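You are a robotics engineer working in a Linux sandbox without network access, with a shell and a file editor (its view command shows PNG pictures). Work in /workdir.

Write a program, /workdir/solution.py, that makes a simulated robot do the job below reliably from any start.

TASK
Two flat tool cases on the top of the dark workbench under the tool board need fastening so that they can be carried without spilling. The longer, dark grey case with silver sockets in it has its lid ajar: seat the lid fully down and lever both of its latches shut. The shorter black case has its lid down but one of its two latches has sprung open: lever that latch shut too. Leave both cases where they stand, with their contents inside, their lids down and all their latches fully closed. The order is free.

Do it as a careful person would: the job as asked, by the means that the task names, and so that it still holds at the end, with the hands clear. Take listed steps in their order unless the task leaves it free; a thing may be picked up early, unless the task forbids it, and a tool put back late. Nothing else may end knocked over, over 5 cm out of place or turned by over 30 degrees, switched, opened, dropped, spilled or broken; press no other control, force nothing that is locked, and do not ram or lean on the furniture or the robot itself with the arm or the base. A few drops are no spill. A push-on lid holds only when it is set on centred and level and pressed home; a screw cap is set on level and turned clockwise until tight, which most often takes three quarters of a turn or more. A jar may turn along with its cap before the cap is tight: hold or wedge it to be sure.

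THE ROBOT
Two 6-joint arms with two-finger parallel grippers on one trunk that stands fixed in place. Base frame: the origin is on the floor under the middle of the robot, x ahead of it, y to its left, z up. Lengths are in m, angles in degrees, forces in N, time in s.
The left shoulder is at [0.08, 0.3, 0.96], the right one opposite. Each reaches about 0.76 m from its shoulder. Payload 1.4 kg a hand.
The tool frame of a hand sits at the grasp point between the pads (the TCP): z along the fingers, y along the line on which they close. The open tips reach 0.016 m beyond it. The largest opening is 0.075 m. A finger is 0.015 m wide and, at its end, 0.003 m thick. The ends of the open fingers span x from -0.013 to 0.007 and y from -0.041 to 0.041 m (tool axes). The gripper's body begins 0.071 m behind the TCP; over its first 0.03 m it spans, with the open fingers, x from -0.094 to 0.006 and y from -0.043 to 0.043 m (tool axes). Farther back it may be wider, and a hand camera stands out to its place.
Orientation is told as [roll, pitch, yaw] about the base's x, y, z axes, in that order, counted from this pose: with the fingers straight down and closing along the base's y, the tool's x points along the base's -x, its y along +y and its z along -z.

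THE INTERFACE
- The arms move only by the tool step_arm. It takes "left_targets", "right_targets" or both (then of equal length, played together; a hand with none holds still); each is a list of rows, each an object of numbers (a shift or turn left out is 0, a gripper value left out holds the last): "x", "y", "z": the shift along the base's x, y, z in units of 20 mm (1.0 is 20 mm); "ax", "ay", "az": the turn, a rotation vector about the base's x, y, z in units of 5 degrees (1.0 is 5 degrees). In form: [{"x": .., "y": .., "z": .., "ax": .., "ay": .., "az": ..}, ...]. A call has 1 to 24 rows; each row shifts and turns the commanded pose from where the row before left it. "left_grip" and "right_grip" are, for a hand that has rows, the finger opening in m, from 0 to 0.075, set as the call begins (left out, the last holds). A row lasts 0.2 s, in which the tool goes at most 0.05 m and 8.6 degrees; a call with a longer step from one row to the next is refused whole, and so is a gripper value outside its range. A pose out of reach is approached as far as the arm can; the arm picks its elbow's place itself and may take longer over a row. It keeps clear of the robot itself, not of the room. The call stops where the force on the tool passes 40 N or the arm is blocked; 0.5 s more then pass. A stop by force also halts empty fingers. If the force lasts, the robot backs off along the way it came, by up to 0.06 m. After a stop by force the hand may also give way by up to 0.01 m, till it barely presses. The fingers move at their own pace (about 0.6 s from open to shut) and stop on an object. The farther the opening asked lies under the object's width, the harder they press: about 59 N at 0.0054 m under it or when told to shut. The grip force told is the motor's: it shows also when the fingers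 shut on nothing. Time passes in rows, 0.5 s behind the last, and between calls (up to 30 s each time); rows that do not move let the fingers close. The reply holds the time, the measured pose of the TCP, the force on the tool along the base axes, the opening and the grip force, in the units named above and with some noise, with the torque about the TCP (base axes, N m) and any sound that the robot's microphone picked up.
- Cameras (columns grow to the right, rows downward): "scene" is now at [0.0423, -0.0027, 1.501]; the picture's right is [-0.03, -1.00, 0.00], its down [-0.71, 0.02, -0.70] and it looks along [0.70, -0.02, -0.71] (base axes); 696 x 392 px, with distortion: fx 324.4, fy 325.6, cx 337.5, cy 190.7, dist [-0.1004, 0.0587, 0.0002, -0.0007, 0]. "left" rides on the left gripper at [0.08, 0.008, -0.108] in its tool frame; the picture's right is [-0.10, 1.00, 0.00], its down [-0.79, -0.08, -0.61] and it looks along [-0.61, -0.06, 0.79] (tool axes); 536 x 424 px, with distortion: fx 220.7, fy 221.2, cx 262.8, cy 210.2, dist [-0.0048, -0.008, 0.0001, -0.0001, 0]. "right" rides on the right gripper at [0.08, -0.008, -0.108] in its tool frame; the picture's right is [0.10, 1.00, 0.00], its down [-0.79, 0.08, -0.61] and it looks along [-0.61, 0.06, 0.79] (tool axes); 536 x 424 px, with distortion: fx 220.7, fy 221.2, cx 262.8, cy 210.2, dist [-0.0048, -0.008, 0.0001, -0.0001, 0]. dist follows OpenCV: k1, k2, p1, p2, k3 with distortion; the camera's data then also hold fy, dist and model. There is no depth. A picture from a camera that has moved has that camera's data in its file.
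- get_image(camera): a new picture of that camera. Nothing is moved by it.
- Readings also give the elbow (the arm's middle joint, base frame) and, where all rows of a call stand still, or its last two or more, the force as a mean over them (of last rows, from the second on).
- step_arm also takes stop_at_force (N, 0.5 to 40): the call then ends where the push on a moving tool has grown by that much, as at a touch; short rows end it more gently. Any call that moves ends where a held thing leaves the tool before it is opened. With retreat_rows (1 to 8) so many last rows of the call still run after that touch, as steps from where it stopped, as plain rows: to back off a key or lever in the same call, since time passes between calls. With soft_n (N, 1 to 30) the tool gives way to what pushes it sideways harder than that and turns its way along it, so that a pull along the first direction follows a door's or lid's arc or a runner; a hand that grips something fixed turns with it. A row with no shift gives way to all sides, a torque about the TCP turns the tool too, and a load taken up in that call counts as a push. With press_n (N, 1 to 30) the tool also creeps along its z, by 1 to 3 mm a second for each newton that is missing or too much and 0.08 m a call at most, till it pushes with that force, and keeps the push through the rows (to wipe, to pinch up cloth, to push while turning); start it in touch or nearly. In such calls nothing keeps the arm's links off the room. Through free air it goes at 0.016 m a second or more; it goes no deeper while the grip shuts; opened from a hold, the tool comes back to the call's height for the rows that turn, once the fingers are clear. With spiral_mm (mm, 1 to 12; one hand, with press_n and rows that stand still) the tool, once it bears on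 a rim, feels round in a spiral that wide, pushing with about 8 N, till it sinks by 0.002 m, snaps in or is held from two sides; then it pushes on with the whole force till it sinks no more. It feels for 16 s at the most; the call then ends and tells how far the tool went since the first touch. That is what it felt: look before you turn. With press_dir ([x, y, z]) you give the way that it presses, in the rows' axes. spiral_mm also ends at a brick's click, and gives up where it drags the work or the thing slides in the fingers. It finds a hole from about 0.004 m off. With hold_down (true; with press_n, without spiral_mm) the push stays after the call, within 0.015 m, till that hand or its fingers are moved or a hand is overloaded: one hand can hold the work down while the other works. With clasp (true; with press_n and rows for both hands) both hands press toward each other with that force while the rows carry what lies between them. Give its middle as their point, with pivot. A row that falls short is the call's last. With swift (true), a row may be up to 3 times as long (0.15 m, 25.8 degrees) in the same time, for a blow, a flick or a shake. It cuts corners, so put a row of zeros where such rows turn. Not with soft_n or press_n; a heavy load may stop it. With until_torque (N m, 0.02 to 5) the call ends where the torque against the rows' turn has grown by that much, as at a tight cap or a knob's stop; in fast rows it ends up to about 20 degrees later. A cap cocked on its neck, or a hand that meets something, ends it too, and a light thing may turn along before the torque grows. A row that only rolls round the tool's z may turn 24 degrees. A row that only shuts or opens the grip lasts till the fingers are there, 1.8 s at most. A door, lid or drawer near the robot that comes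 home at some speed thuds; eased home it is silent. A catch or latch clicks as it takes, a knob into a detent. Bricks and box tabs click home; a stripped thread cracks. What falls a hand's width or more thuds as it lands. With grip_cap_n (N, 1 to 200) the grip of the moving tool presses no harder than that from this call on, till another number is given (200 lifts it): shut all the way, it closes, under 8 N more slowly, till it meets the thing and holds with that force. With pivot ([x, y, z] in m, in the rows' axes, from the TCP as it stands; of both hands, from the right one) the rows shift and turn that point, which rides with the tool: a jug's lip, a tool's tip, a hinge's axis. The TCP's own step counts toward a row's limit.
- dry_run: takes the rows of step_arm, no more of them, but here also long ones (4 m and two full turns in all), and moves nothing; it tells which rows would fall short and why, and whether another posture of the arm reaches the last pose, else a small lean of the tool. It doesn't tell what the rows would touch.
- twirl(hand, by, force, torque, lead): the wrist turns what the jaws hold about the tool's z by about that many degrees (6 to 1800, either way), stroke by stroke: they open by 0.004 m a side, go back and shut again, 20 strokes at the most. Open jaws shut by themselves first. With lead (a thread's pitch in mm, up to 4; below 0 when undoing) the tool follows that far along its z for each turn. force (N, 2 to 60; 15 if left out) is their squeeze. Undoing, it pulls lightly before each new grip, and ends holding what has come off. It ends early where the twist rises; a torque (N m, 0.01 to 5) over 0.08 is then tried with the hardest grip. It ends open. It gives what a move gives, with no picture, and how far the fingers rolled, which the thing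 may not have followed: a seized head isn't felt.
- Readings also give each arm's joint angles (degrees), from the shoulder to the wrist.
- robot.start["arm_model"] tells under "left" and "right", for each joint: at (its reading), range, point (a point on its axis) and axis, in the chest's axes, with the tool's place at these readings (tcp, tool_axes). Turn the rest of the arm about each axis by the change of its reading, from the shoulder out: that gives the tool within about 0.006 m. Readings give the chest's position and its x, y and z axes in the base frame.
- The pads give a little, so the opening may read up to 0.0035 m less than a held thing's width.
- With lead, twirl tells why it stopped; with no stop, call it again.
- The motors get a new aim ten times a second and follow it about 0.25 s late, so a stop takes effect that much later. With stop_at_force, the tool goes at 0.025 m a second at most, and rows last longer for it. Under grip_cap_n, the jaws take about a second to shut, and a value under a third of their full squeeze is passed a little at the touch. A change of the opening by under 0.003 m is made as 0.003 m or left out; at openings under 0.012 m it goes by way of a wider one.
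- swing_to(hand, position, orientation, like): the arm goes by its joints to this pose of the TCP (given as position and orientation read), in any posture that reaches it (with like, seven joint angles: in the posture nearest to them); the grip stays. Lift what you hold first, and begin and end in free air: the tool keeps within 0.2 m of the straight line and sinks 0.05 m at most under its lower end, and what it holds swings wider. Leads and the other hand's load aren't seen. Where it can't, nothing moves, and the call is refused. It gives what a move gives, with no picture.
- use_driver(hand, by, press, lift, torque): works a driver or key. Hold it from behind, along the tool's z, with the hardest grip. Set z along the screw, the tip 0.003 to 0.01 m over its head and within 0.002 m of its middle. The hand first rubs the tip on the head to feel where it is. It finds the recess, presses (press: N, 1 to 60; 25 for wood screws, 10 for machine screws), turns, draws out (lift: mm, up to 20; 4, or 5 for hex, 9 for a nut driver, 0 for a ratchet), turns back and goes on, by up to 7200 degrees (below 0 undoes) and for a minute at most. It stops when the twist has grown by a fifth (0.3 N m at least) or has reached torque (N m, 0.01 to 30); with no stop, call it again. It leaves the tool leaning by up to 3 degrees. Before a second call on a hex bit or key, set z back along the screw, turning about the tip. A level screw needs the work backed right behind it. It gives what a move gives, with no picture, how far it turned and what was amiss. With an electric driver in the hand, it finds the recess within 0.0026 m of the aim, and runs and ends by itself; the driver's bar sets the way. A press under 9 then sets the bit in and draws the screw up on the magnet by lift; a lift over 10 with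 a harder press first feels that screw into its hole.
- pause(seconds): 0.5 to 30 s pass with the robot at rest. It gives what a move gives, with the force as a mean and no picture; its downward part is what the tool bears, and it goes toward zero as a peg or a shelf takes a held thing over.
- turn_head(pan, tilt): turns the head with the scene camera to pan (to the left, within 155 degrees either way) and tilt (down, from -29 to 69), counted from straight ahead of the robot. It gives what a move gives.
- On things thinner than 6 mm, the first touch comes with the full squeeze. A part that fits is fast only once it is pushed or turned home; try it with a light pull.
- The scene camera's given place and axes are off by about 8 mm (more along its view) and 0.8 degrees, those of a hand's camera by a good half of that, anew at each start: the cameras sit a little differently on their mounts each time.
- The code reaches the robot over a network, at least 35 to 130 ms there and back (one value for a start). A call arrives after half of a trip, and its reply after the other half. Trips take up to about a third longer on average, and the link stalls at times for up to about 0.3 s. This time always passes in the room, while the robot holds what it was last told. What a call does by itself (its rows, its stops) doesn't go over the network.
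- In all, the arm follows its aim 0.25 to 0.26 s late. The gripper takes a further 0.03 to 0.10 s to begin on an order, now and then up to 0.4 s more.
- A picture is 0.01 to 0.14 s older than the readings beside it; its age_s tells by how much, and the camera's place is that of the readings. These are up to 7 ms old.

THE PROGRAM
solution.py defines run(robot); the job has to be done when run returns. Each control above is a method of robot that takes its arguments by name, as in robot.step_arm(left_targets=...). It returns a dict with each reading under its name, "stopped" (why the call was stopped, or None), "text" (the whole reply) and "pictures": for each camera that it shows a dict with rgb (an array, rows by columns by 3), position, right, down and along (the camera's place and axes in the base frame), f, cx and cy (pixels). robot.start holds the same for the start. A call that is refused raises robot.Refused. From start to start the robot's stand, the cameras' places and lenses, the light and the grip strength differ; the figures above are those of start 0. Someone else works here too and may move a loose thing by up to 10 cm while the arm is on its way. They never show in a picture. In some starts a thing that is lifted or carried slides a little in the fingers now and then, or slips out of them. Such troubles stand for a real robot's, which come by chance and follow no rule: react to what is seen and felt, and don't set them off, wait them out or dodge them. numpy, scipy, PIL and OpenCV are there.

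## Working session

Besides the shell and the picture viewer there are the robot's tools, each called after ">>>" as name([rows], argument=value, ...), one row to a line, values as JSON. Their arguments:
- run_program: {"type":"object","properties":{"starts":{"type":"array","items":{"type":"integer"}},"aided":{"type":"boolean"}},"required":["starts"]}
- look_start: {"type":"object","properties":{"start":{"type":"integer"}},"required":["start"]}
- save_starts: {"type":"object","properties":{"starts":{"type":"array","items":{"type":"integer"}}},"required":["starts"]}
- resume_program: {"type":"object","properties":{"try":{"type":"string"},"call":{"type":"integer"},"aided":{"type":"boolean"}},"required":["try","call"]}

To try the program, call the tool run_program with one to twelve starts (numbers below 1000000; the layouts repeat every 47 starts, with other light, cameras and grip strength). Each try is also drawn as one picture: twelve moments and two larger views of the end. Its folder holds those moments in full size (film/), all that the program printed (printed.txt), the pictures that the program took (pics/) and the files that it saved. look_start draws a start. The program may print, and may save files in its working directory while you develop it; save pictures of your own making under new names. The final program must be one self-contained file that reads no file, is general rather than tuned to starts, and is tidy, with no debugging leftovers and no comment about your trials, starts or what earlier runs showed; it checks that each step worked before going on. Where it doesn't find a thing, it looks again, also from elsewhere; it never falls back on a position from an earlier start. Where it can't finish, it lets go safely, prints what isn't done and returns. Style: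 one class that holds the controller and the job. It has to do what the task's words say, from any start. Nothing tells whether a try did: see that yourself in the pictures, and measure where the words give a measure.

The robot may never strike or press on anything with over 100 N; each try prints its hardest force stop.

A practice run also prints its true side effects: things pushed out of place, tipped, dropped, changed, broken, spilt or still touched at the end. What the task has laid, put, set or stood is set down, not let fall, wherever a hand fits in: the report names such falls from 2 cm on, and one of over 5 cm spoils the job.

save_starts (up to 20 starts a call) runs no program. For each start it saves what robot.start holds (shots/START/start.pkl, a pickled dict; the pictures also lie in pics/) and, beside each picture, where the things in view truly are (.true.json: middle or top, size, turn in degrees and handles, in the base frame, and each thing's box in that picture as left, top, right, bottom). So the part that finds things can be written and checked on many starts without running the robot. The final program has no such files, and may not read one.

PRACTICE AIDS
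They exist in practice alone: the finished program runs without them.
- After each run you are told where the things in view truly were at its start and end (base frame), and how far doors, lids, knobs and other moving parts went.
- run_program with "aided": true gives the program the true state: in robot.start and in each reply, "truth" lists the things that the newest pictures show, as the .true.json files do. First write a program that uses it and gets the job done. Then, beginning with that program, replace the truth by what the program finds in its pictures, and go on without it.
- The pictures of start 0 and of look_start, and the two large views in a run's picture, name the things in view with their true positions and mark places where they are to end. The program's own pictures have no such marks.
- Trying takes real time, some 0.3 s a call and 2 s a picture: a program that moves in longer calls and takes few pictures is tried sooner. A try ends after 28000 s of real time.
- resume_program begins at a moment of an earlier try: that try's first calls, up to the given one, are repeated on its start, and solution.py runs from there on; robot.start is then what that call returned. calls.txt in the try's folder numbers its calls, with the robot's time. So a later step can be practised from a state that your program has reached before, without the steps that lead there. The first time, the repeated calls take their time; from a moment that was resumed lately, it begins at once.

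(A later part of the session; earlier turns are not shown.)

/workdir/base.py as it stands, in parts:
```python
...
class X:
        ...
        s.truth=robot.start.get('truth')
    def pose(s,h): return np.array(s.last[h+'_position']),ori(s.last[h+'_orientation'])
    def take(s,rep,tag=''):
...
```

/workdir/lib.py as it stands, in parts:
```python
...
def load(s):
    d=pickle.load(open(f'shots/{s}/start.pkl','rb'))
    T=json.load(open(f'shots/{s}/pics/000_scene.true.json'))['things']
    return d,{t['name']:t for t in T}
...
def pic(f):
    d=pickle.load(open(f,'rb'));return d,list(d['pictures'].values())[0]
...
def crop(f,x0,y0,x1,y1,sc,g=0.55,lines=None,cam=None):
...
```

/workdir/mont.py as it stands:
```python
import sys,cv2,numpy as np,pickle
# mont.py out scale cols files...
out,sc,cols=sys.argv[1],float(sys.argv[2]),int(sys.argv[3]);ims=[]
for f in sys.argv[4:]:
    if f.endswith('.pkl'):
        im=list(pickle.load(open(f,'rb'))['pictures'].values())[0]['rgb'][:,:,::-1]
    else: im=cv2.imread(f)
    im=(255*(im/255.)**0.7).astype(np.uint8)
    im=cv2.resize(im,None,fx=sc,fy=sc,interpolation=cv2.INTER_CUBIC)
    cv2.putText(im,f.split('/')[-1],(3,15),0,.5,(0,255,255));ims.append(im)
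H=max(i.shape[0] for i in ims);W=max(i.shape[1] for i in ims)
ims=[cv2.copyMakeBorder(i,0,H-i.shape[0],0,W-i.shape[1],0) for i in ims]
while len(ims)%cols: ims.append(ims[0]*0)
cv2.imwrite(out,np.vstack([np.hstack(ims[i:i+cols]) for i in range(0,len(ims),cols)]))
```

>>> run_program(starts=[1,2], aided=true)

```text
start 1: the program ran to its end; ended at 41 s after 37 calls; force stops 0; side effects: none; picture: runs/025_start1/film.png
truly, at the start (base frame, m): bit case left latch middle [0.614, -0.08, 1.087], turned to 80.0 degrees (shut 0.0, open 80.0); socket set case lid middle [0.696, 0.1, 1.136], turned to 29.7 degrees (shut 0.0, open 105.0); socket set case left latch middle [0.62, 0.196, 1.087], turned to 80.0 degrees (shut 0.0, open 80.0); socket set case right latch middle [0.62, 0.004, 1.087], turned to 80.0 degrees (shut 0.0, open 80.0); bit case right latch middle [0.626, -0.22, 1.105], turned to 0.0 degrees (shut 0.0, open 80.0); quarter-inch socket middle [0.664, 0.205, 1.092], turned -90.0 degrees; quarter-inch socket middle [0.664, 0.175, 1.092], turned -90.0 degrees; quarter-inch socket middle [0.664, 0.145, 1.092], turned -90.0 degrees; bit case middle [0.672, -0.15, 1.091], turned -90.0 degrees; quarter-inch socket middle [0.664, 0.115, 1.092], turned -90.0 degrees; bit case lid middle [0.673, -0.15, 1.116], turned to -0.0 degrees (shut 0.0, open 105.0); quarter-inch socket middle [0.664, 0.085, 1.092], turned -90.0 degrees; socket set case middle [0.682, 0.1, 1.089], turned -90.0 degrees; quarter-inch socket middle [0.664, 0.055, 1.092], turned -90.0 degrees; glove tub middle [0.75, 0.257, 0.665], turned -90.0 degrees
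truly, at the end (base frame, m): bit case left latch middle [0.614, -0.08, 1.087], turned to 80.0 degrees (shut 0.0, open 80.0); socket set case lid middle [0.694, 0.1, 1.128], turned to 18.0 degrees (shut 0.0, open 105.0); socket set case left latch middle [0.625, 0.197, 1.087], turned to 80.0 degrees (shut 0.0, open 80.0); socket set case right latch middle [0.622, 0.005, 1.087], turned to 80.0 degrees (shut 0.0, open 80.0); quarter-inch socket middle [0.667, 0.055, 1.092], turned -91.0 degrees; quarter-inch socket middle [0.668, 0.085, 1.092], turned -91.0 degrees; quarter-inch socket middle [0.668, 0.115, 1.092], turned -91.0 degrees; socket set case middle [0.686, 0.1, 1.089], turned -91.0 degrees; quarter-inch socket middle [0.669, 0.145, 1.092], turned -91.0 degrees; bit case lid middle [0.673, -0.15, 1.116], turned to -0.0 degrees (shut 0.0, open 105.0); bit case middle [0.672, -0.15, 1.091], turned -90.0 degrees; quarter-inch socket middle [0.669, 0.175, 1.092], turned -91.0 degrees; quarter-inch socket middle [0.67, 0.205, 1.092], turned -91.0 degrees; bit case right latch middle [0.626, -0.22, 1.105], turned to 0.0 degrees (shut 0.0, open 80.0); patch kit case right latch middle [0.768, 0.465, 1.1], turned to 0.0 degrees (shut 0.0, open 80.0); patch kit case left latch middle [0.758, 0.539, 1.1], turned to 0.0 degrees (shut 0.0, open 80.0)
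truly, parts that move: bit case left latch turns from 0 (shut) to 80 (open) degrees: 80 at the start, 80 to 80 on the way, 80 at the end; socket set case lid turns from 0 (shut) to 105 (open) degrees: 29.7 at the start, 18 to 29.7 on the way, 18 at the end; socket set case left latch turns from 0 (shut) to 80 (open) degrees: 80 at the start, 80 to 80 on the way, 80 at the end; socket set case right latch turns from 0 (shut) to 80 (open) degrees: 80 at the start, 80 to 80 on the way, 80 at the end; bit case right latch turns from 0 (shut) to 80 (open) degrees: 0 at the start, 0 to 0 on the way, 0 at the end; bit case lid turns from 0 (shut) to 105 (open) degrees: -0 at the start, -0 to -0 on the way, -0 at the end; patch kit case right latch turns from 0 (shut) to 80 (open) degrees: 0 at the start, 0 to 0 on the way, 0 at the end; patch kit case left latch turns from 0 (shut) to 80 (open) degrees: 0 at the start, 0 to 0 on the way, 0 at the end
1.0, 0.0], [-0.0001, 0.0, 1.0]]
head pan, tilt: [-5.7, 37.1]  S[0.686, 0.1, 1.089]/-91.0/t0 S[20.8, 80.0, 80.0] B[0.672, -0.15, 1.091]/-90.0/t2 B[-0.0, 80.0, 0.0]
 S[0.686, 0.1, 1.089]/-91.0/t0 S[18.0, 80.0, 80.0] B[0.672, -0.15, 1.091]/-90.0/t2 B[-0.0, 80.0, 0.0]
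 S[0.686, 0.1, 1.089]/-91.0/t0 S[18.0, 80.0, 80.0] B[0.672, -0.15, 1.091]/-90.0/t2 B[-0.0, 80.0, 0.0]

start 2: the program ran to its end; ended at 40 s after 37 calls; force stops 0; side effects: none; picture: runs/025_start2/film.png
truly, at the start (base frame, m): bit case left latch middle [0.664, -0.13, 1.087], turned to 80.0 degrees (shut 0.0, open 80.0); socket set case lid middle [0.746, 0.05, 1.136], turned to 29.7 degrees (shut 0.0, open 105.0); socket set case left latch middle [0.67, 0.146, 1.087], turned to 80.0 degrees (shut 0.0, open 80.0); socket set case right latch middle [0.67, -0.046, 1.087], turned to 80.0 degrees (shut 0.0, open 80.0); bit case right latch middle [0.676, -0.27, 1.105], turned to 0.0 degrees (shut 0.0, open 80.0); bit case middle [0.722, -0.2, 1.091], turned -90.0 degrees; quarter-inch socket middle [0.714, 0.155, 1.092], turned -90.0 degrees; bit case lid middle [0.723, -0.2, 1.116], turned to -0.0 degrees (shut 0.0, open 105.0); quarter-inch socket middle [0.714, 0.125, 1.092], turned -90.0 degrees; quarter-inch socket middle [0.714, 0.095, 1.092], turned -90.0 degrees; quarter-inch socket middle [0.714, 0.065, 1.092], turned -90.0 degrees
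truly, at the end (base frame, m): bit case left latch middle [0.665, -0.129, 1.087], turned to 80.0 degrees (shut 0.0, open 80.0); socket set case lid middle [0.74, 0.05, 1.116], turned to 1.3 degrees (shut 0.0, open 105.0); socket set case left latch middle [0.677, 0.147, 1.087], turned to 80.0 degrees (shut 0.0, open 80.0); socket set case right latch middle [0.673, -0.045, 1.087], turned to 80.0 degrees (shut 0.0, open 80.0); socket set case middle [0.737, 0.05, 1.089], turned -91.0 degrees; bit case lid middle [0.723, -0.2, 1.116], turned to -0.0 degrees (shut 0.0, open 105.0); bit case middle [0.722, -0.2, 1.091], turned -90.0 degrees; bit case right latch middle [0.676, -0.27, 1.105], turned to 0.0 degrees (shut 0.0, open 80.0); patch kit case right latch middle [0.818, 0.415, 1.1], turned to 0.0 degrees (shut 0.0, open 80.0); patch kit case left latch middle [0.808, 0.489, 1.1], turned to 0.0 degrees (shut 0.0, open 80.0); patch kit case lid middle [0.854, 0.458, 1.107], turned to -0.0 degrees (shut 0.0, open 105.0); patch kit case middle [0.852, 0.457, 1.087], turned -82.0 degrees; saddle bag middle [0.78, 0.579, 1.095], turned -80.0 degrees
truly, parts that move: bit case left latch turns from 0 (shut) to 80 (open) degrees: 80 at the start, 80 to 80 on the way, 80 at the end; socket set case lid turns from 0 (shut) to 105 (open) degrees: 29.7 at the start, 1.3 to 29.7 on the way, 1.3 at the end; socket set case left latch turns from 0 (shut) to 80 (open) degrees: 80 at the start, 80 to 80 on the way, 80 at the end; socket set case right latch turns from 0 (shut) to 80 (open) degrees: 80 at the start, 80 to 80 on the way, 80 at the end; bit case right latch turns from 0 (shut) to 80 (open) degrees: 0 at the start, 0 to 0 on the way, 0 at the end; bit case lid turns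 from 0 (shut) to 105 (open) degrees: -0 at the start, -0 to -0 on the way, -0 at the end; patch kit case right latch turns from 0 (shut) to 80 (open) degrees: 0 at the start, 0 to 0 on the way, 0 at the end; patch kit case left latch turns from 0 (shut) to 80 (open) degrees: 0 at the start, 0 to 0 on the way, 0 at the end
0.0, 1.0, 0.0], [0.0, 0.0, 1.0]]
head pan, tilt: [2.9, 34.9]  S[0.737, 0.05, 1.089]/-91.0/t0 S[1.3, 80.0, 80.0] B[0.722, -0.2, 1.091]/-90.0/t2 B[-0.0, 80.0, 0.0]
 S[0.737, 0.05, 1.089]/-91.0/t0 S[1.3, 80.0, 80.0] B[0.722, -0.2, 1.091]/-90.0/t2 B[-0.0, 80.0, 0.0]
 S[0.737, 0.05, 1.089]/-91.0/t0 S[1.3, 80.0, 80.0] B[0.722, -0.2, 1.091]/-90.0/t2 B[-0.0, 80.0, 0.0]
```

```bash
cd /workdir && ls runs/025_start1; python3 mont.py v/b.png 1.0 4 runs/025_start1/snap_*_{left,right}.pkl
```

```text
calls.txt
film
film.png
pics
printed.txt
snap_00_A_scene.pkl
snap_01_A_left.pkl
snap_02_A_right.pkl
snap_03_B_left.pkl
snap_04_B_right.pkl
snap_05_C_scene.pkl
snap_06_C_left.pkl
snap_07_D_scene.pkl
snap_08_D_left.pkl
snap_09_D_right.pkl
snap_10_E_left.pkl
snap_11_F_right.pkl
snap_12_G_right.pkl
snap_13_H_scene.pkl
snap_14_H_right.pkl
solution.py
```

View /workdir/v/b.png

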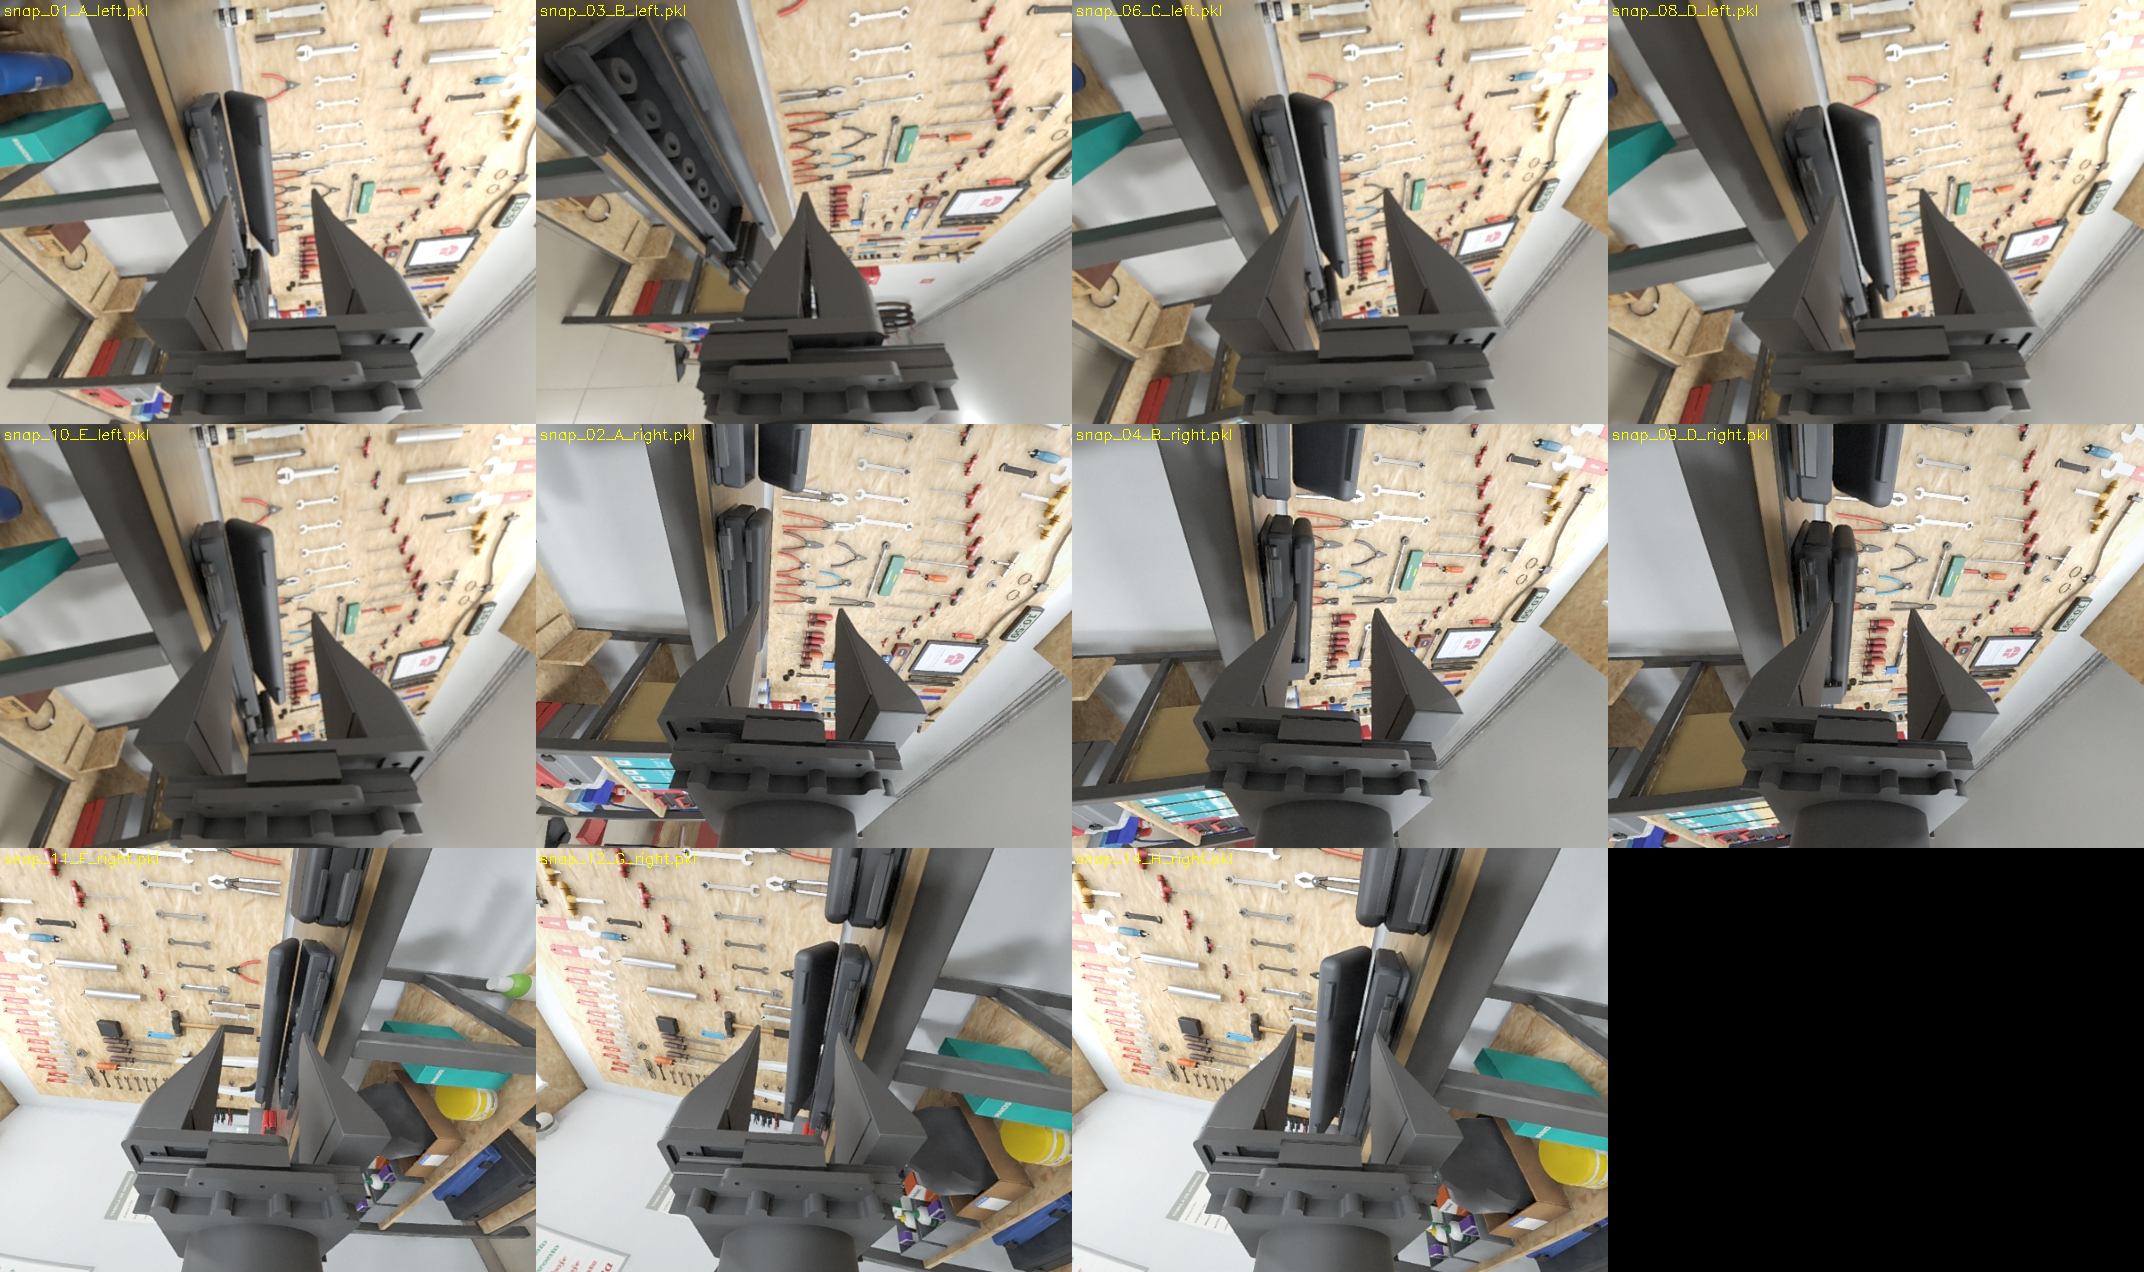

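```bash
cd /workdir && python3 -c "
from lib import *
def warm(c):
    im=cv2.GaussianBlur(c['rgb'].astype(np.float32),(0,0),.8)
    l=np.log(im+8)
    return l[...,0]*.6+l[...,1]*.4-l[...,2],np.log(im.mean(2)+8)
ims=[]
for s in (0,11,18,3):
    d,T=load(s);c=d['pictures']['scene'];w,l=warm(c)
    ims.append(np.clip((w[60:300,100:636]+.15)/.6*255,0,255))
H=[]
for f in ('025_start1/snap_01_A_left','025_start1/snap_04_B_right','025_start2/snap_12_G_right','021_start0/snap_00_landed_left'):
    d,c=pic('runs/'+f+'.pkl');w,l=warm(c)
    H.append(np.clip((w[:300]+.15)/.6*255,0,255))
cv2.imwrite('v/a.png',cv2.resize(np.vstack([np.hstack(ims[:2]),np.hstack(ims[2:]),np.hstack(H[:2]),np.hstack(H[2:])]).astype(np.uint8),None,fx=1.4,fy=1.4))
"
```

```text
(no output)
```

View /workdir/v/a.png

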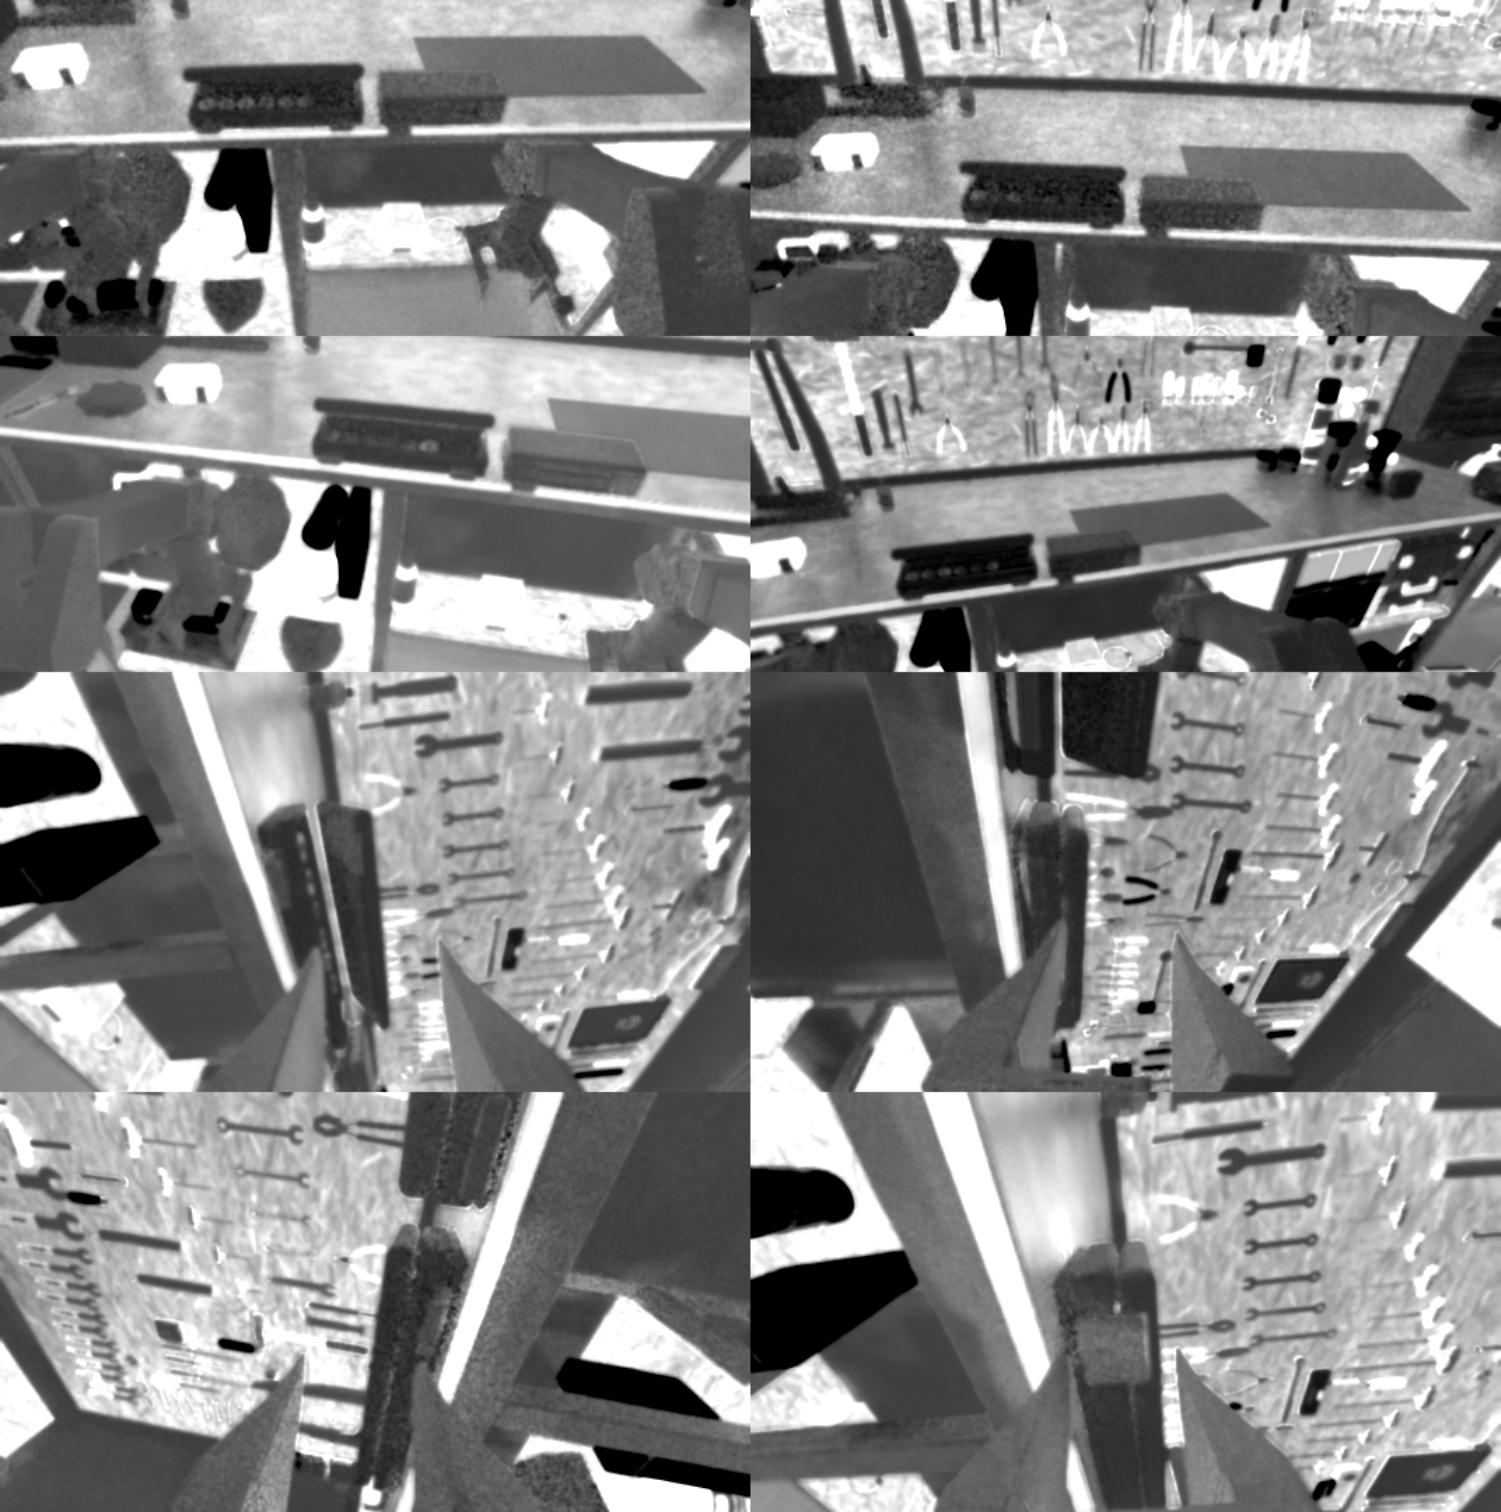

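```bash
cd /workdir && python3 -c "
from lib import *
ims=[]
for s in (0,1,2,4):
    d,T=load(s)
    for h in('left','right'): ims.append(crop(d['pictures'][h],130,130,410,330,1.5,g=.7))
a=np.vstack([np.hstack(ims[:4]),np.hstack(ims[4:])])
d,T=load(0)
b=np.hstack([crop(d['pictures']['left'],170,170,240,250,6,g=.7),crop(d['pictures']['left'],300,165,370,245,6,g=.7),crop('runs/025_start1/snap_03_B_left.pkl',235,180,305,260,6,g=.7),crop('runs/025_start1/snap_01_A_left.pkl',290,180,360,260,6,g=.7)])
cv2.imwrite('v/a.png',np.vstack([a,b]))
"
```

```text
(no output)
```

View /workdir/v/a.png

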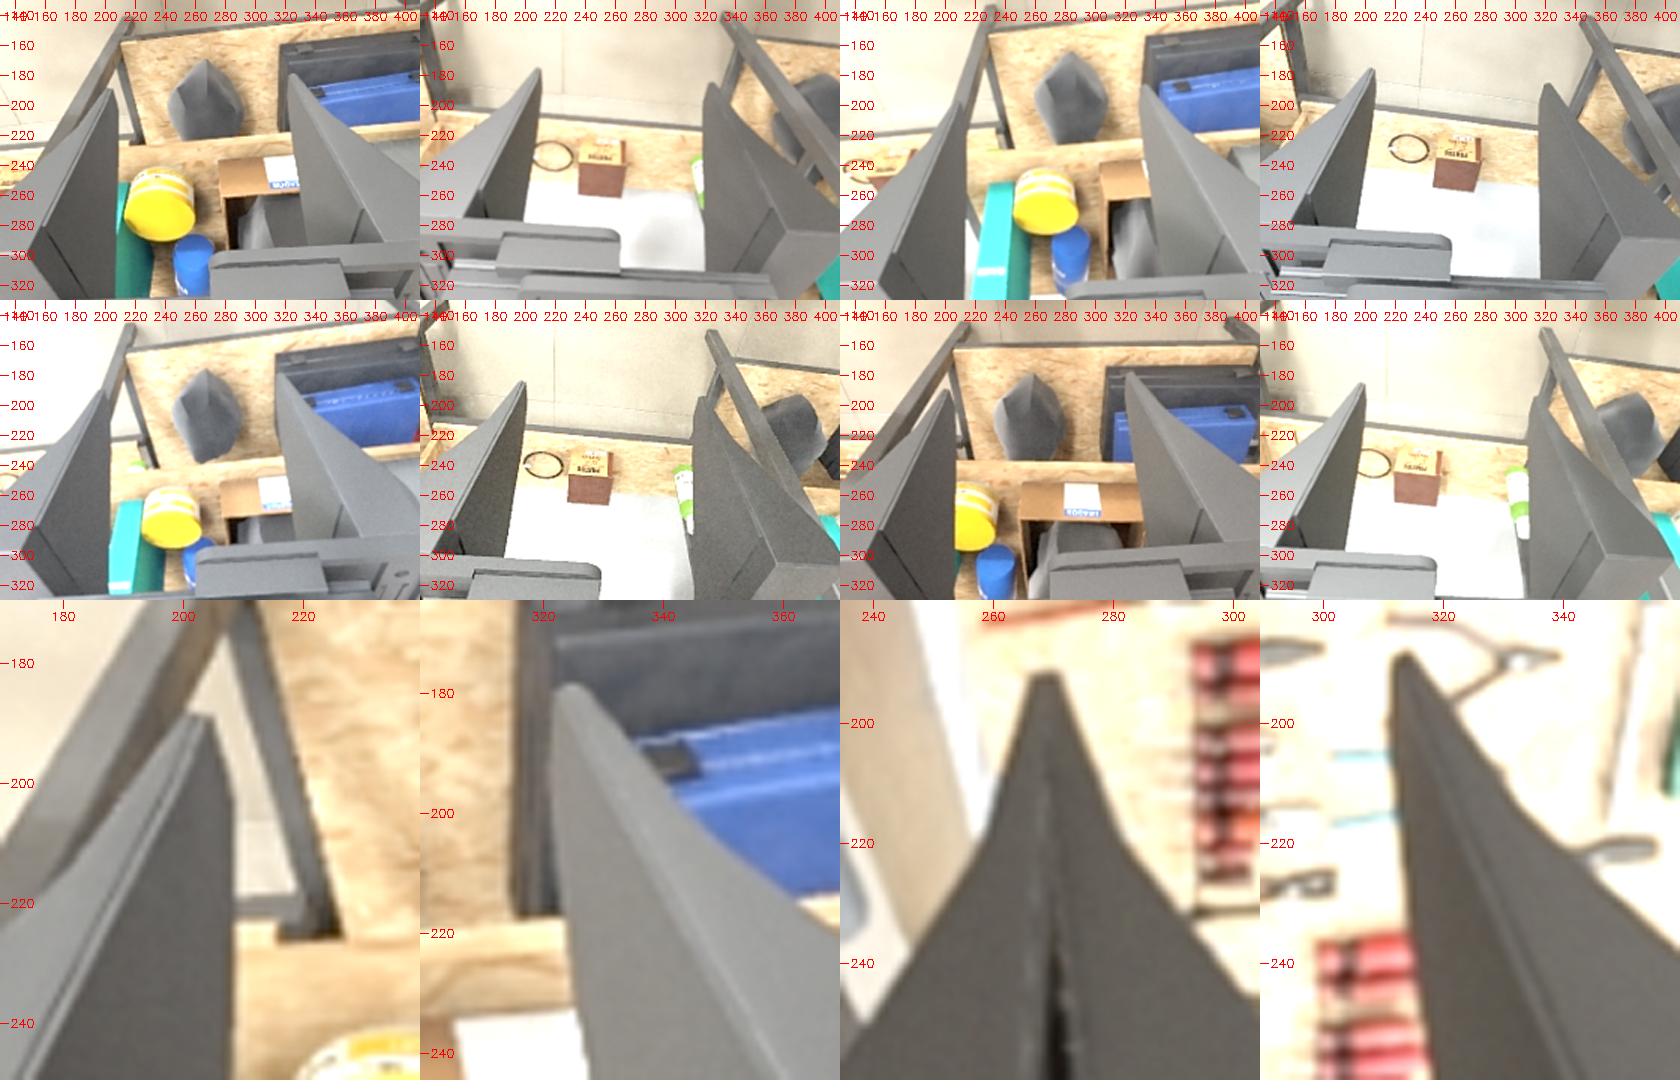

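```bash
cd /workdir && cat > vis.py <<'E'
import cv2
import numpy as np
from scipy.spatial.transform import Rotation

MM = 0.001
X, Y, Z = np.eye(3)


def turn(axis, degrees):
    return Rotation.from_rotvec(np.radians(degrees) * np.asarray(axis, float)).as_matrix()


def frame(rotation=np.eye(3), origin=(0, 0, 0)):
    f = np.eye(4)
    f[:3, :3], f[:3, 3] = rotation, origin
    return f


def apply(f, points):
    return np.asarray(points, float) @ f[:3, :3].T + f[:3, 3]


def make_view(pic):
    rgb = cv2.GaussianBlur(pic["rgb"].astype(np.float32), (0, 0), 0.6)
    grey = rgb.mean(2)
    yellow = 0.6 * rgb[..., 0] + 0.4 * rgb[..., 1] - rgb[..., 2]
    soft = cv2.GaussianBlur(grey, (0, 0), 0.8)
    warmth = cv2.GaussianBlur(yellow, (0, 0), 1.0) / (soft + 15)
    axes = np.array([pic["right"], pic["down"], pic["along"]], float).T
    u, _, v = np.linalg.svd(axes)
    return dict(colour=np.dstack([grey, 1.5 * yellow]),
                backdrop=np.clip(warmth, -0.2, 0.3) / 0.1 + np.log(soft + 15) / 0.6,
                free=np.ones(grey.shape, np.float32), camera=frame(u @ v, pic["position"]),
                f=np.array([pic["f"], pic.get("fy", pic["f"])]), c=np.array([pic["cx"], pic["cy"]]),
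                dist=pic.get("dist", [0] * 5))


def project(view, points):
    local = (points - view["camera"][:3, 3]) @ view["camera"][:3, :3]
    xy = local[..., :2] / np.maximum(local[..., 2:], 1e-3)
    x, y = xy[..., 0], xy[..., 1]
    r2 = np.minimum(x * x + y * y, 3.0)
    k1, k2, p1, p2, k3 = view["dist"]
    s = 1 + r2 * (k1 + r2 * (k2 + r2 * k3))
    bent = np.stack([x * s + 2 * p1 * x * y + p2 * (r2 + 2 * x * x), y * s + p1 * (r2 + 2 * y * y) + 2 * p2 * x * y], -1)
    return bent * view["f"] + view["c"]


def sample(image, pixels):
    flat = np.clip(pixels, -50, 5000).astype(np.float32).reshape(len(pixels), -1, 2)
    out = cv2.remap(image, flat, None, cv2.INTER_LINEAR, borderMode=cv2.BORDER_CONSTANT)
    return out.reshape(pixels.shape[:-1] + image.shape[2:])


G = dict(H=50., hb=29., tb=7., tw=7., rl=6., rb=2.5, w=34., f=8.5, t=3., z0=-3., z1=32., hk=1.5, hz=27.5, rp=.7,
         px=3., pz=14., ov=0., kz0=33., kz1=39., kd=4., kw=36., ob=0., lz=0.)


def case_boxes(case, g=G):
    """(frame, half size, edge radius, part); part 0 body, 1 lid, 2 and 3 latches"""
    l, d = case["length"] / 2 / MM, case["depth"] / MM
    lid = frame(turn(Y, case["angles"][0]), np.array([d, 0, g["hb"]]) * MM)
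    body = frame()
    e = g['ob']
    parts = [(body, (-e, -l - e, 0), (d + e, l + e, g["tb"]), g["rb"], 0),
             (body, (0, -l, g["tb"]), (g["tw"], l, g["hb"]), g["rb"], 0),
             (body, (d - g["tw"], -l, g["tb"]), (d, l, g["hb"]), g["rb"], 0),
             (body, (g["tw"], l - g["tw"], g["tb"]), (d - g["tw"], l, g["hb"]), g["rb"], 0),
             (body, (g["tw"], -l, g["tb"]), (d - g["tw"], -l + g["tw"], g["hb"]), g["rb"], 0),
             (lid, (-d - g["ov"], -l - g["ov"], g['lz']), (0, l + g["ov"], g["H"] - g["hb"]), g["rl"], 1)]
    for part, side in ((2, 1), (3, -1)):
        y = side * 0.74 * l
        latch = frame(turn(Y, -case["angles"][part - 1]), np.array([-g["px"], y, g["pz"]]) * MM)
        w = g["w"] / 2
        parts += [(latch, (-g["f"], -w, g["z0"]), (g["t"] - g["f"], w, g["z1"]), g["rp"], part),
                  (latch, (g["t"] - g["f"], -w, g["hz"]), (-g["hk"], w, g["z1"]), g["rp"], part),
                  (lid, (-d - g['kd'], y - g['kw'] / 2, g['kz0'] - g['hb']), (-d, y + g['kw'] / 2, g['kz1'] - g['hb']), g['rp'], 1)]
    return [(case["pose"] @ f @ frame(origin=np.add(lo, hi) / 2 * MM), np.subtract(hi, lo) / 2 * MM, r * MM, part)
            for f, lo, hi, r, part in parts]


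def box_edges(boxes, eye, spacing):
    """points, directions, outward normals, part"""
    rows = []
    for bi, (f, half, r, part) in enumerate(boxes):
        e = (eye - f[:3, 3]) @ f[:3, :3]
        step = spacing * np.linalg.norm(e)
        for a in range(3):
            b, c = (a + 1) % 3, (a + 2) % 3
            for sb in (-1, 1):
                for sc in (-1, 1):
                    core = np.array([sb * (half[b] - r), sc * (half[c] - r)])
                    v = e[[b, c]] - core
                    front = v * [sb, sc] > r
                    if not front.any() or front.all() and r > 1.2 * MM:
                        continue
                    if front.all():
                        n = np.array([sb, sc]) * 0.707
                    else:
                        reach = np.hypot(*v)
                        side = np.array([-v[1], v[0]]) / reach
                        n = v * r / reach ** 2 + side * np.sign(side @ [sb, sc])
                    k = max(1, int(2 * (half[a] - r) / step))
                    row = np.zeros((k, 11))
                    row[:, a] = ((np.arange(k) + 0.5) / k * 2 - 1) * (half[a] - r)
                    row[:, [b, c]] = core + n * r
                    row[:, :3] = apply(f, row[:, :3])
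                    row[:, 3:6], row[:, 6:9], row[:, 9] = f[:3, a], f[:3, [b, c]] @ n, part
                    row[:, 10] = bi * 12 + a * 4 + (sb + 1) + (sc + 1) // 2
                    rows.append(row)
    return np.vstack(rows)


def hits(boxes, eye, points, far=1.0):
    """Which sight lines to the points meet a box (before far times their length)."""
    hit = np.zeros(len(points), bool)
    for f, half, r, _ in boxes:
        o, d = (eye - f[:3, 3]) @ f[:3, :3], (points - eye) @ f[:3, :3] + 1e-12
        h = half - 0.35 * r - 0.2 * MM
        t0, t1 = (-h - o) / d, (h - o) / d
        near, leave = np.minimum(t0, t1).max(1), np.maximum(t0, t1).min(1)
        hit |= (near < leave) & (near < far) & (leave > 0)
    return hit


def visible_edges(view, case, others=(), spacing=3.0, g=G):
    eye = view["camera"][:3, 3]
    boxes = case_boxes(case, g)
    every = boxes + [b for other in others for b in case_boxes(other, g)]
    rows = box_edges(boxes, eye, spacing / view["f"][0])
    rows = rows[~hits(every, eye, rows[:, :3])]
    beside = rows[:, :3] + rows[:, 6:9] * np.linalg.norm(rows[:, :3] - eye, axis=1)[:, None] * 2 / view["f"][0]
    return dict(point=rows[:, :3], along=rows[:, 3:6], out=rows[:, 6:9], part=rows[:, 9], id=rows[:, 10].astype(int),
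                rim=~hits(every, eye, beside, 99))


def in_picture(view, edges):
    """pixel, normal, and how well seen"""
    uv = project(view, edges["point"])
    t = project(view, edges["point"] + 1e-4 * edges["along"]) - uv
    length = np.linalg.norm(t, axis=1) + 1e-9
    n = t[:, ::-1] * [1, -1] / length[:, None]
    n *= np.where(((project(view, edges["point"] + 1e-4 * edges["out"]) - uv) * n).sum(1) < 0, -1, 1)[:, None]
    dist = np.linalg.norm(edges['point'] - view['camera'][:3, 3], axis=1)
    return uv, n, sample(view["free"], uv[:, None])[:, 0] * np.minimum(1, length * dist / (1e-4 * view['f'][0]) * 1.3)


def edge_offsets(view, uv, n, sigma, centre=0.0):
    """offset to the picture's edges along n; and the evidence"""
    t = np.arange(-np.ceil(2.5 * sigma + 1), np.ceil(2.5 * sigma + 1) + 0.1, 0.5)
    side = n[:, ::-1] * [1, -1]
    line = uv[:, None] + n[:, None] * t[:, None]
    profile = sum(sample(view["colour"], line + k * side[:, None]) for k in (-1.5, 0, 1.5)) / 3
    slope = np.linalg.norm(profile[:, 2:] - profile[:, :-2], axis=2)
    a, b, c = slope[:, :-2], slope[:, 1:-1], slope[:, 2:]
    peak = (b > a) & (b >= c)
    place = t[2:-2] + 0.25 * np.clip((c - a) / np.maximum(2 * b - a - c, 1e-6), -1, 1)
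    p = peak * b ** 2 / (b ** 2 + 3.0 ** 2) * np.exp(-0.5 * (place / sigma) ** 2)
    total = p.sum(1) + 1e-9
    return (p * place).sum(1) / total, p.max(1)


def shifted(case, step):
    pose = case["pose"].copy()
    pose[:3, :3] = Rotation.from_rotvec(step[3:6]).as_matrix() @ pose[:3, :3]
    pose[:3, 3] += step[:3]
    return dict(case, pose=pose, angles=case["angles"] + np.degrees(step[6:9]))


def motions(case, edges, g=G):
    """how each edge point moves with the nine parameters"""
    p, pose = edges["point"], case["pose"]
    m = np.zeros((len(p), 9, 3))
    m[:, :3] = np.eye(3)
    m[:, 3:6] = np.cross(np.eye(3), (p - pose[:3, 3])[:, None])
    hinge, pin = apply(pose, [[case["depth"], 0, g["hb"] * MM], [-g["px"] * MM, 0, g["pz"] * MM]])
    for part, at, way in ((1, hinge, 1), (2, pin, -1), (3, pin, -1)):
        m[:, 5 + part] = way * np.cross(pose[:3, 1], p - at) * (edges["part"] == part)[:, None]
    return m


def refine(view, case, spread, others=(), sigmas=(3, 2, 1.5, 1, 1, .8), g=G, prior=None):
    prior = prior or case
    for sigma in sigmas:
        edges = visible_edges(view, case, others, g=g)
        uv, n, seen = in_picture(view, edges)
        m = motions(case, edges, g)
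        jac = ((project(view, edges["point"][:, None] + 1e-5 * m) - uv[:, None]) * n[:, None]).sum(2) / 1e-5
        gone = np.r_[case["pose"][:3, 3] - prior["pose"][:3, 3],
                     Rotation.from_matrix(case["pose"][:3, :3] @ prior["pose"][:3, :3].T).as_rotvec(),
                     np.radians(case["angles"] - prior["angles"])]
        step = np.zeros(9)
        for _ in range(3):
            offset, evidence = edge_offsets(view, uv + n * (jac @ step)[:, None], n, sigma)
            w = seen * evidence / (evidence + 0.2) * 0.2 / sigma ** 2
            normal = jac.T @ (jac * w[:, None]) + np.diag(spread ** -2.0)
            step += np.linalg.solve(normal, jac.T @ (w * offset) - (gone + step) / spread ** 2)
        case = shifted(case, step)
    return dict(case, match=(seen * evidence).sum() / (seen.sum() + 20), error=np.sqrt(np.diag(np.linalg.inv(normal))))
E
cat > vt.py <<'E'
from vis import *
import pickle,glob,lib
np.set_printoptions(precision=3,suppress=True,linewidth=200)
def truecases(T):
    out=[]
    for n,L,D in(('socket set case',.26,.09),('bit case',.19,.08)):
        if n+' lid' not in T: out.append(None);continue
        lid=T[n+' lid'];a=np.array(lid['axis'],float);yaw=np.degrees(np.arctan2(-a[0],a[1]))
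        R=turn(Z,yaw)@turn(Y,-2. if n=='bit case' else 0)
        o=np.array(lid['pivot'])-R@[D,0,.029]
        ang=[lid['now']]+[T[n+k]['now'] if n+k in T else 80. for k in(' left latch',' right latch')]
        out.append(dict(length=L,depth=D,pose=frame(R,o),angles=np.array(ang,float)))
    return out
def snap(f):
    d=pickle.load(open(f,'rb'));c=list(d['pictures'].values())[0]
    T=d.get('known') or {a['name']:a for a in (d['truth'].get('things') if isinstance(d['truth'],dict) else d['truth'])}
    return d,c,truecases(T)
def over(c,view,cases,box=None,sc=4,g=G,size=(200,200),gam=.5,at=None):
    if box is None:
        u,v=project(view,(apply(cases[0]['pose'],[0,0,.025]) if at is None else at)[None])[0].astype(int)
        x0=int(np.clip(u-size[0]//2,0,c['rgb'].shape[1]-size[0]));y0=int(np.clip(v-size[1]//2,0,c['rgb'].shape[0]-size[1]));box=(x0,y0,x0+size[0],y0+size[1])
    im=lib.crop(c,*box,sc,g=gam)
    for k in cases:
        e=visible_edges(view,k,[o for o in cases if o is not k],spacing=2.5,g=g);uv,n,seen=in_picture(view,e)
        for (u,v),p,r,s in zip(uv,e['part'],e['rim'],seen):
            if s>.05: cv2.circle(im,(int((u-box[0]+.5)*sc),int((v-box[1]+.5)*sc)),1,(0,255,255) if r else [(0,220,0),(255,160,0),(0,0,255),(0,0,255)][int(p)],-1)
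    return im
def grid(ims,cols,f='v/a.png'):
    ims=list(ims)
    while len(ims)%cols: ims.append(ims[0]*0)
    cv2.imwrite(f,np.vstack([np.hstack(ims[i:i+cols]) for i in range(0,len(ims),cols)]))
def diff(k,t):
    return np.r_[(k['pose'][:3,3]-t['pose'][:3,3])*1000,np.degrees(Rotation.from_matrix(k['pose'][:3,:3]@t['pose'][:3,:3].T).as_rotvec())].round(1)
E
cat > t_c.py <<'E'
from vt import *
from scipy.optimize import least_squares
d,c,(S,B)=snap('runs/021_start0/snap_01_straddle_left.pkl')
v=make_view(c);v['free'][215:,:]=1
print(S)
pairs=[((-11.5-4.6,113,45),(279,169)),((-11.5-4.6,79,45),(281,216)),((-11,113,10),(224,168)),((-11,79,10),(235,214)),((87,130,48),(281,106)),((87,130,9),(241,109))]
def f(x):
    k=shifted(S,np.r_[x,0,0,0]);return np.r_[(project(v,apply(k['pose'],np.array([p for p,u in pairs])*MM))-[u for p,u in pairs]).ravel(),x[:3]/.02,x[3:]/.06]
x=least_squares(f,np.zeros(6),x_scale=.01).x;print(x,f(x))
k=shifted(S,np.r_[x,0,0,0])
v['free'][300:]=0
cv2.fillPoly(v['free'],[np.array([[222,183],[232,190],[234,300],[120,300]]),np.array([[300,178],[308,178],[420,300],[305,300]])],0)
sp=np.r_[[.02]*3,[.1]*3,[.001]*3]
k2=refine(v,k,sp,prior=S);print(diff(k2,S),k2['match'],k2['error'])
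grid([over(c,v,[k],(190,95,330,295),5),over(c,v,[k2],(190,95,330,295),5)],2)
pickle.dump(k2,open('k021.pk','wb'))
E
python3 t_c.py
```

```text
{'length': 0.26, 'depth': 0.09, 'pose': array([[ 0.999,  0.05 ,  0.   ,  0.598],
       [-0.05 ,  0.999,  0.   ,  0.052],
       [ 0.   ,  0.   ,  1.   ,  1.075],
       [ 0.   ,  0.   ,  0.   ,  1.   ]]), 'angles': array([-0. ,  8.3, 80. ])}
[ 0.003 -0.001  0.011 -0.017 -0.092 -0.019] [ 0.523  0.197  1.023 -0.789  0.06   1.208 -1.851 -1.028  0.532 -0.184 -0.465  0.519  0.166 -0.059  0.572 -0.279 -1.535 -0.322]
[-5.5  2.6 14.  -2.6 -5.  -0.8] 0.5708888762404603 [0.001 0.    0.    0.002 0.006 0.005 0.001 0.001 0.001]
```

View /workdir/v/a.png

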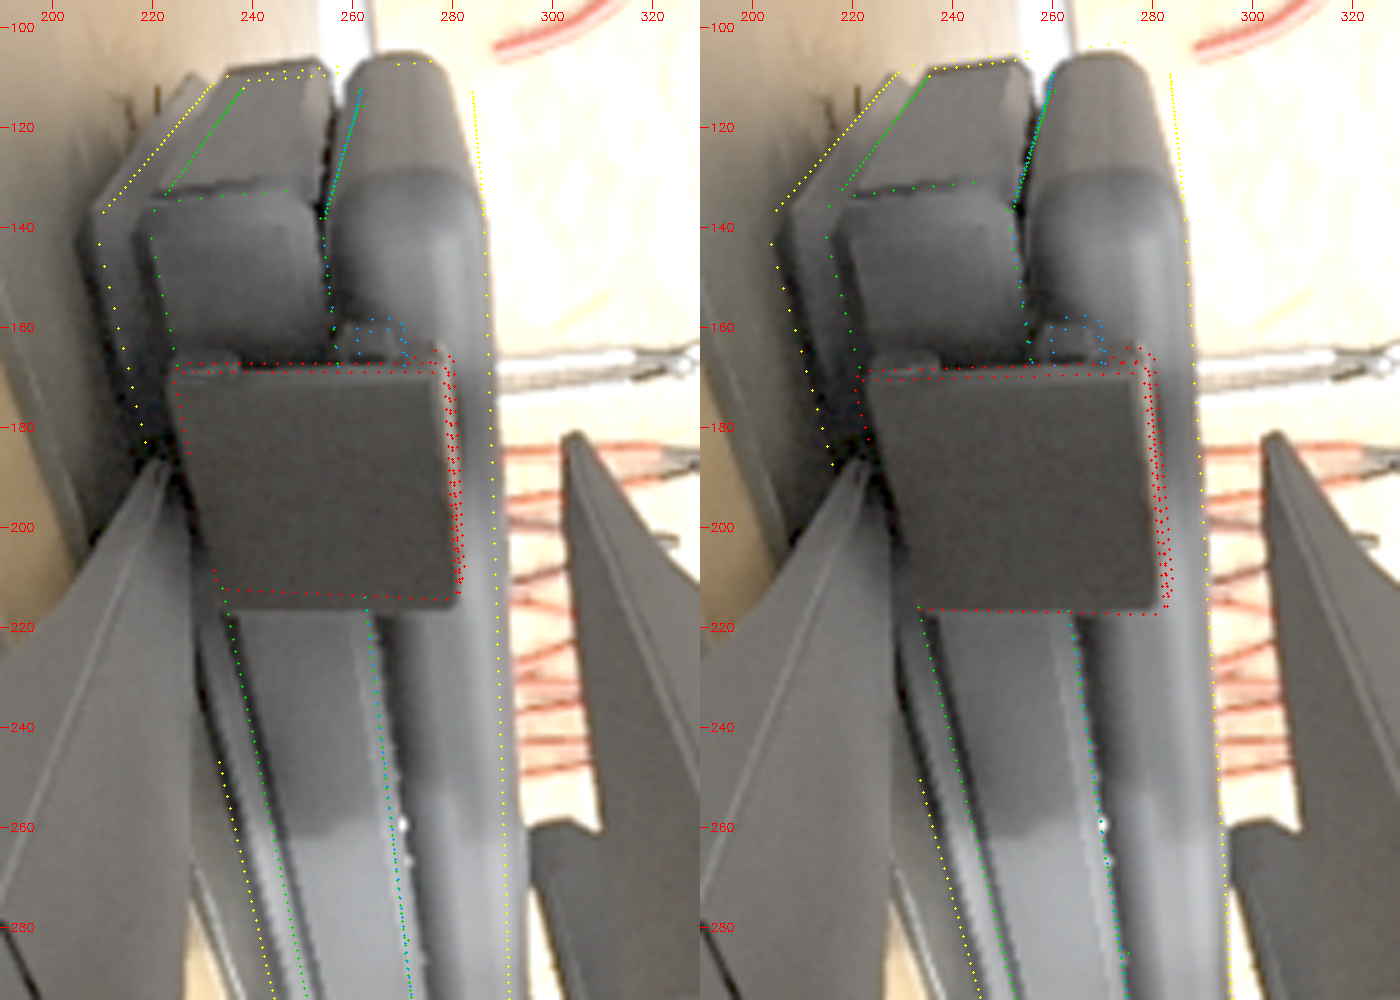

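```bash
cd /workdir && python3 -c "
from vt import *
grid([lib.crop('runs/025_start1/snap_08_D_left.pkl',150,90,290,220,6),lib.crop('runs/025_start1/snap_09_D_right.pkl',150,50,290,180,6),lib.crop('runs/025_start2/snap_14_H_right.pkl',220,50,360,180,6),lib.crop('runs/025_start1/snap_03_B_left.pkl',0,10,210,205,4)],2)
"
```

```text
(no output)
```

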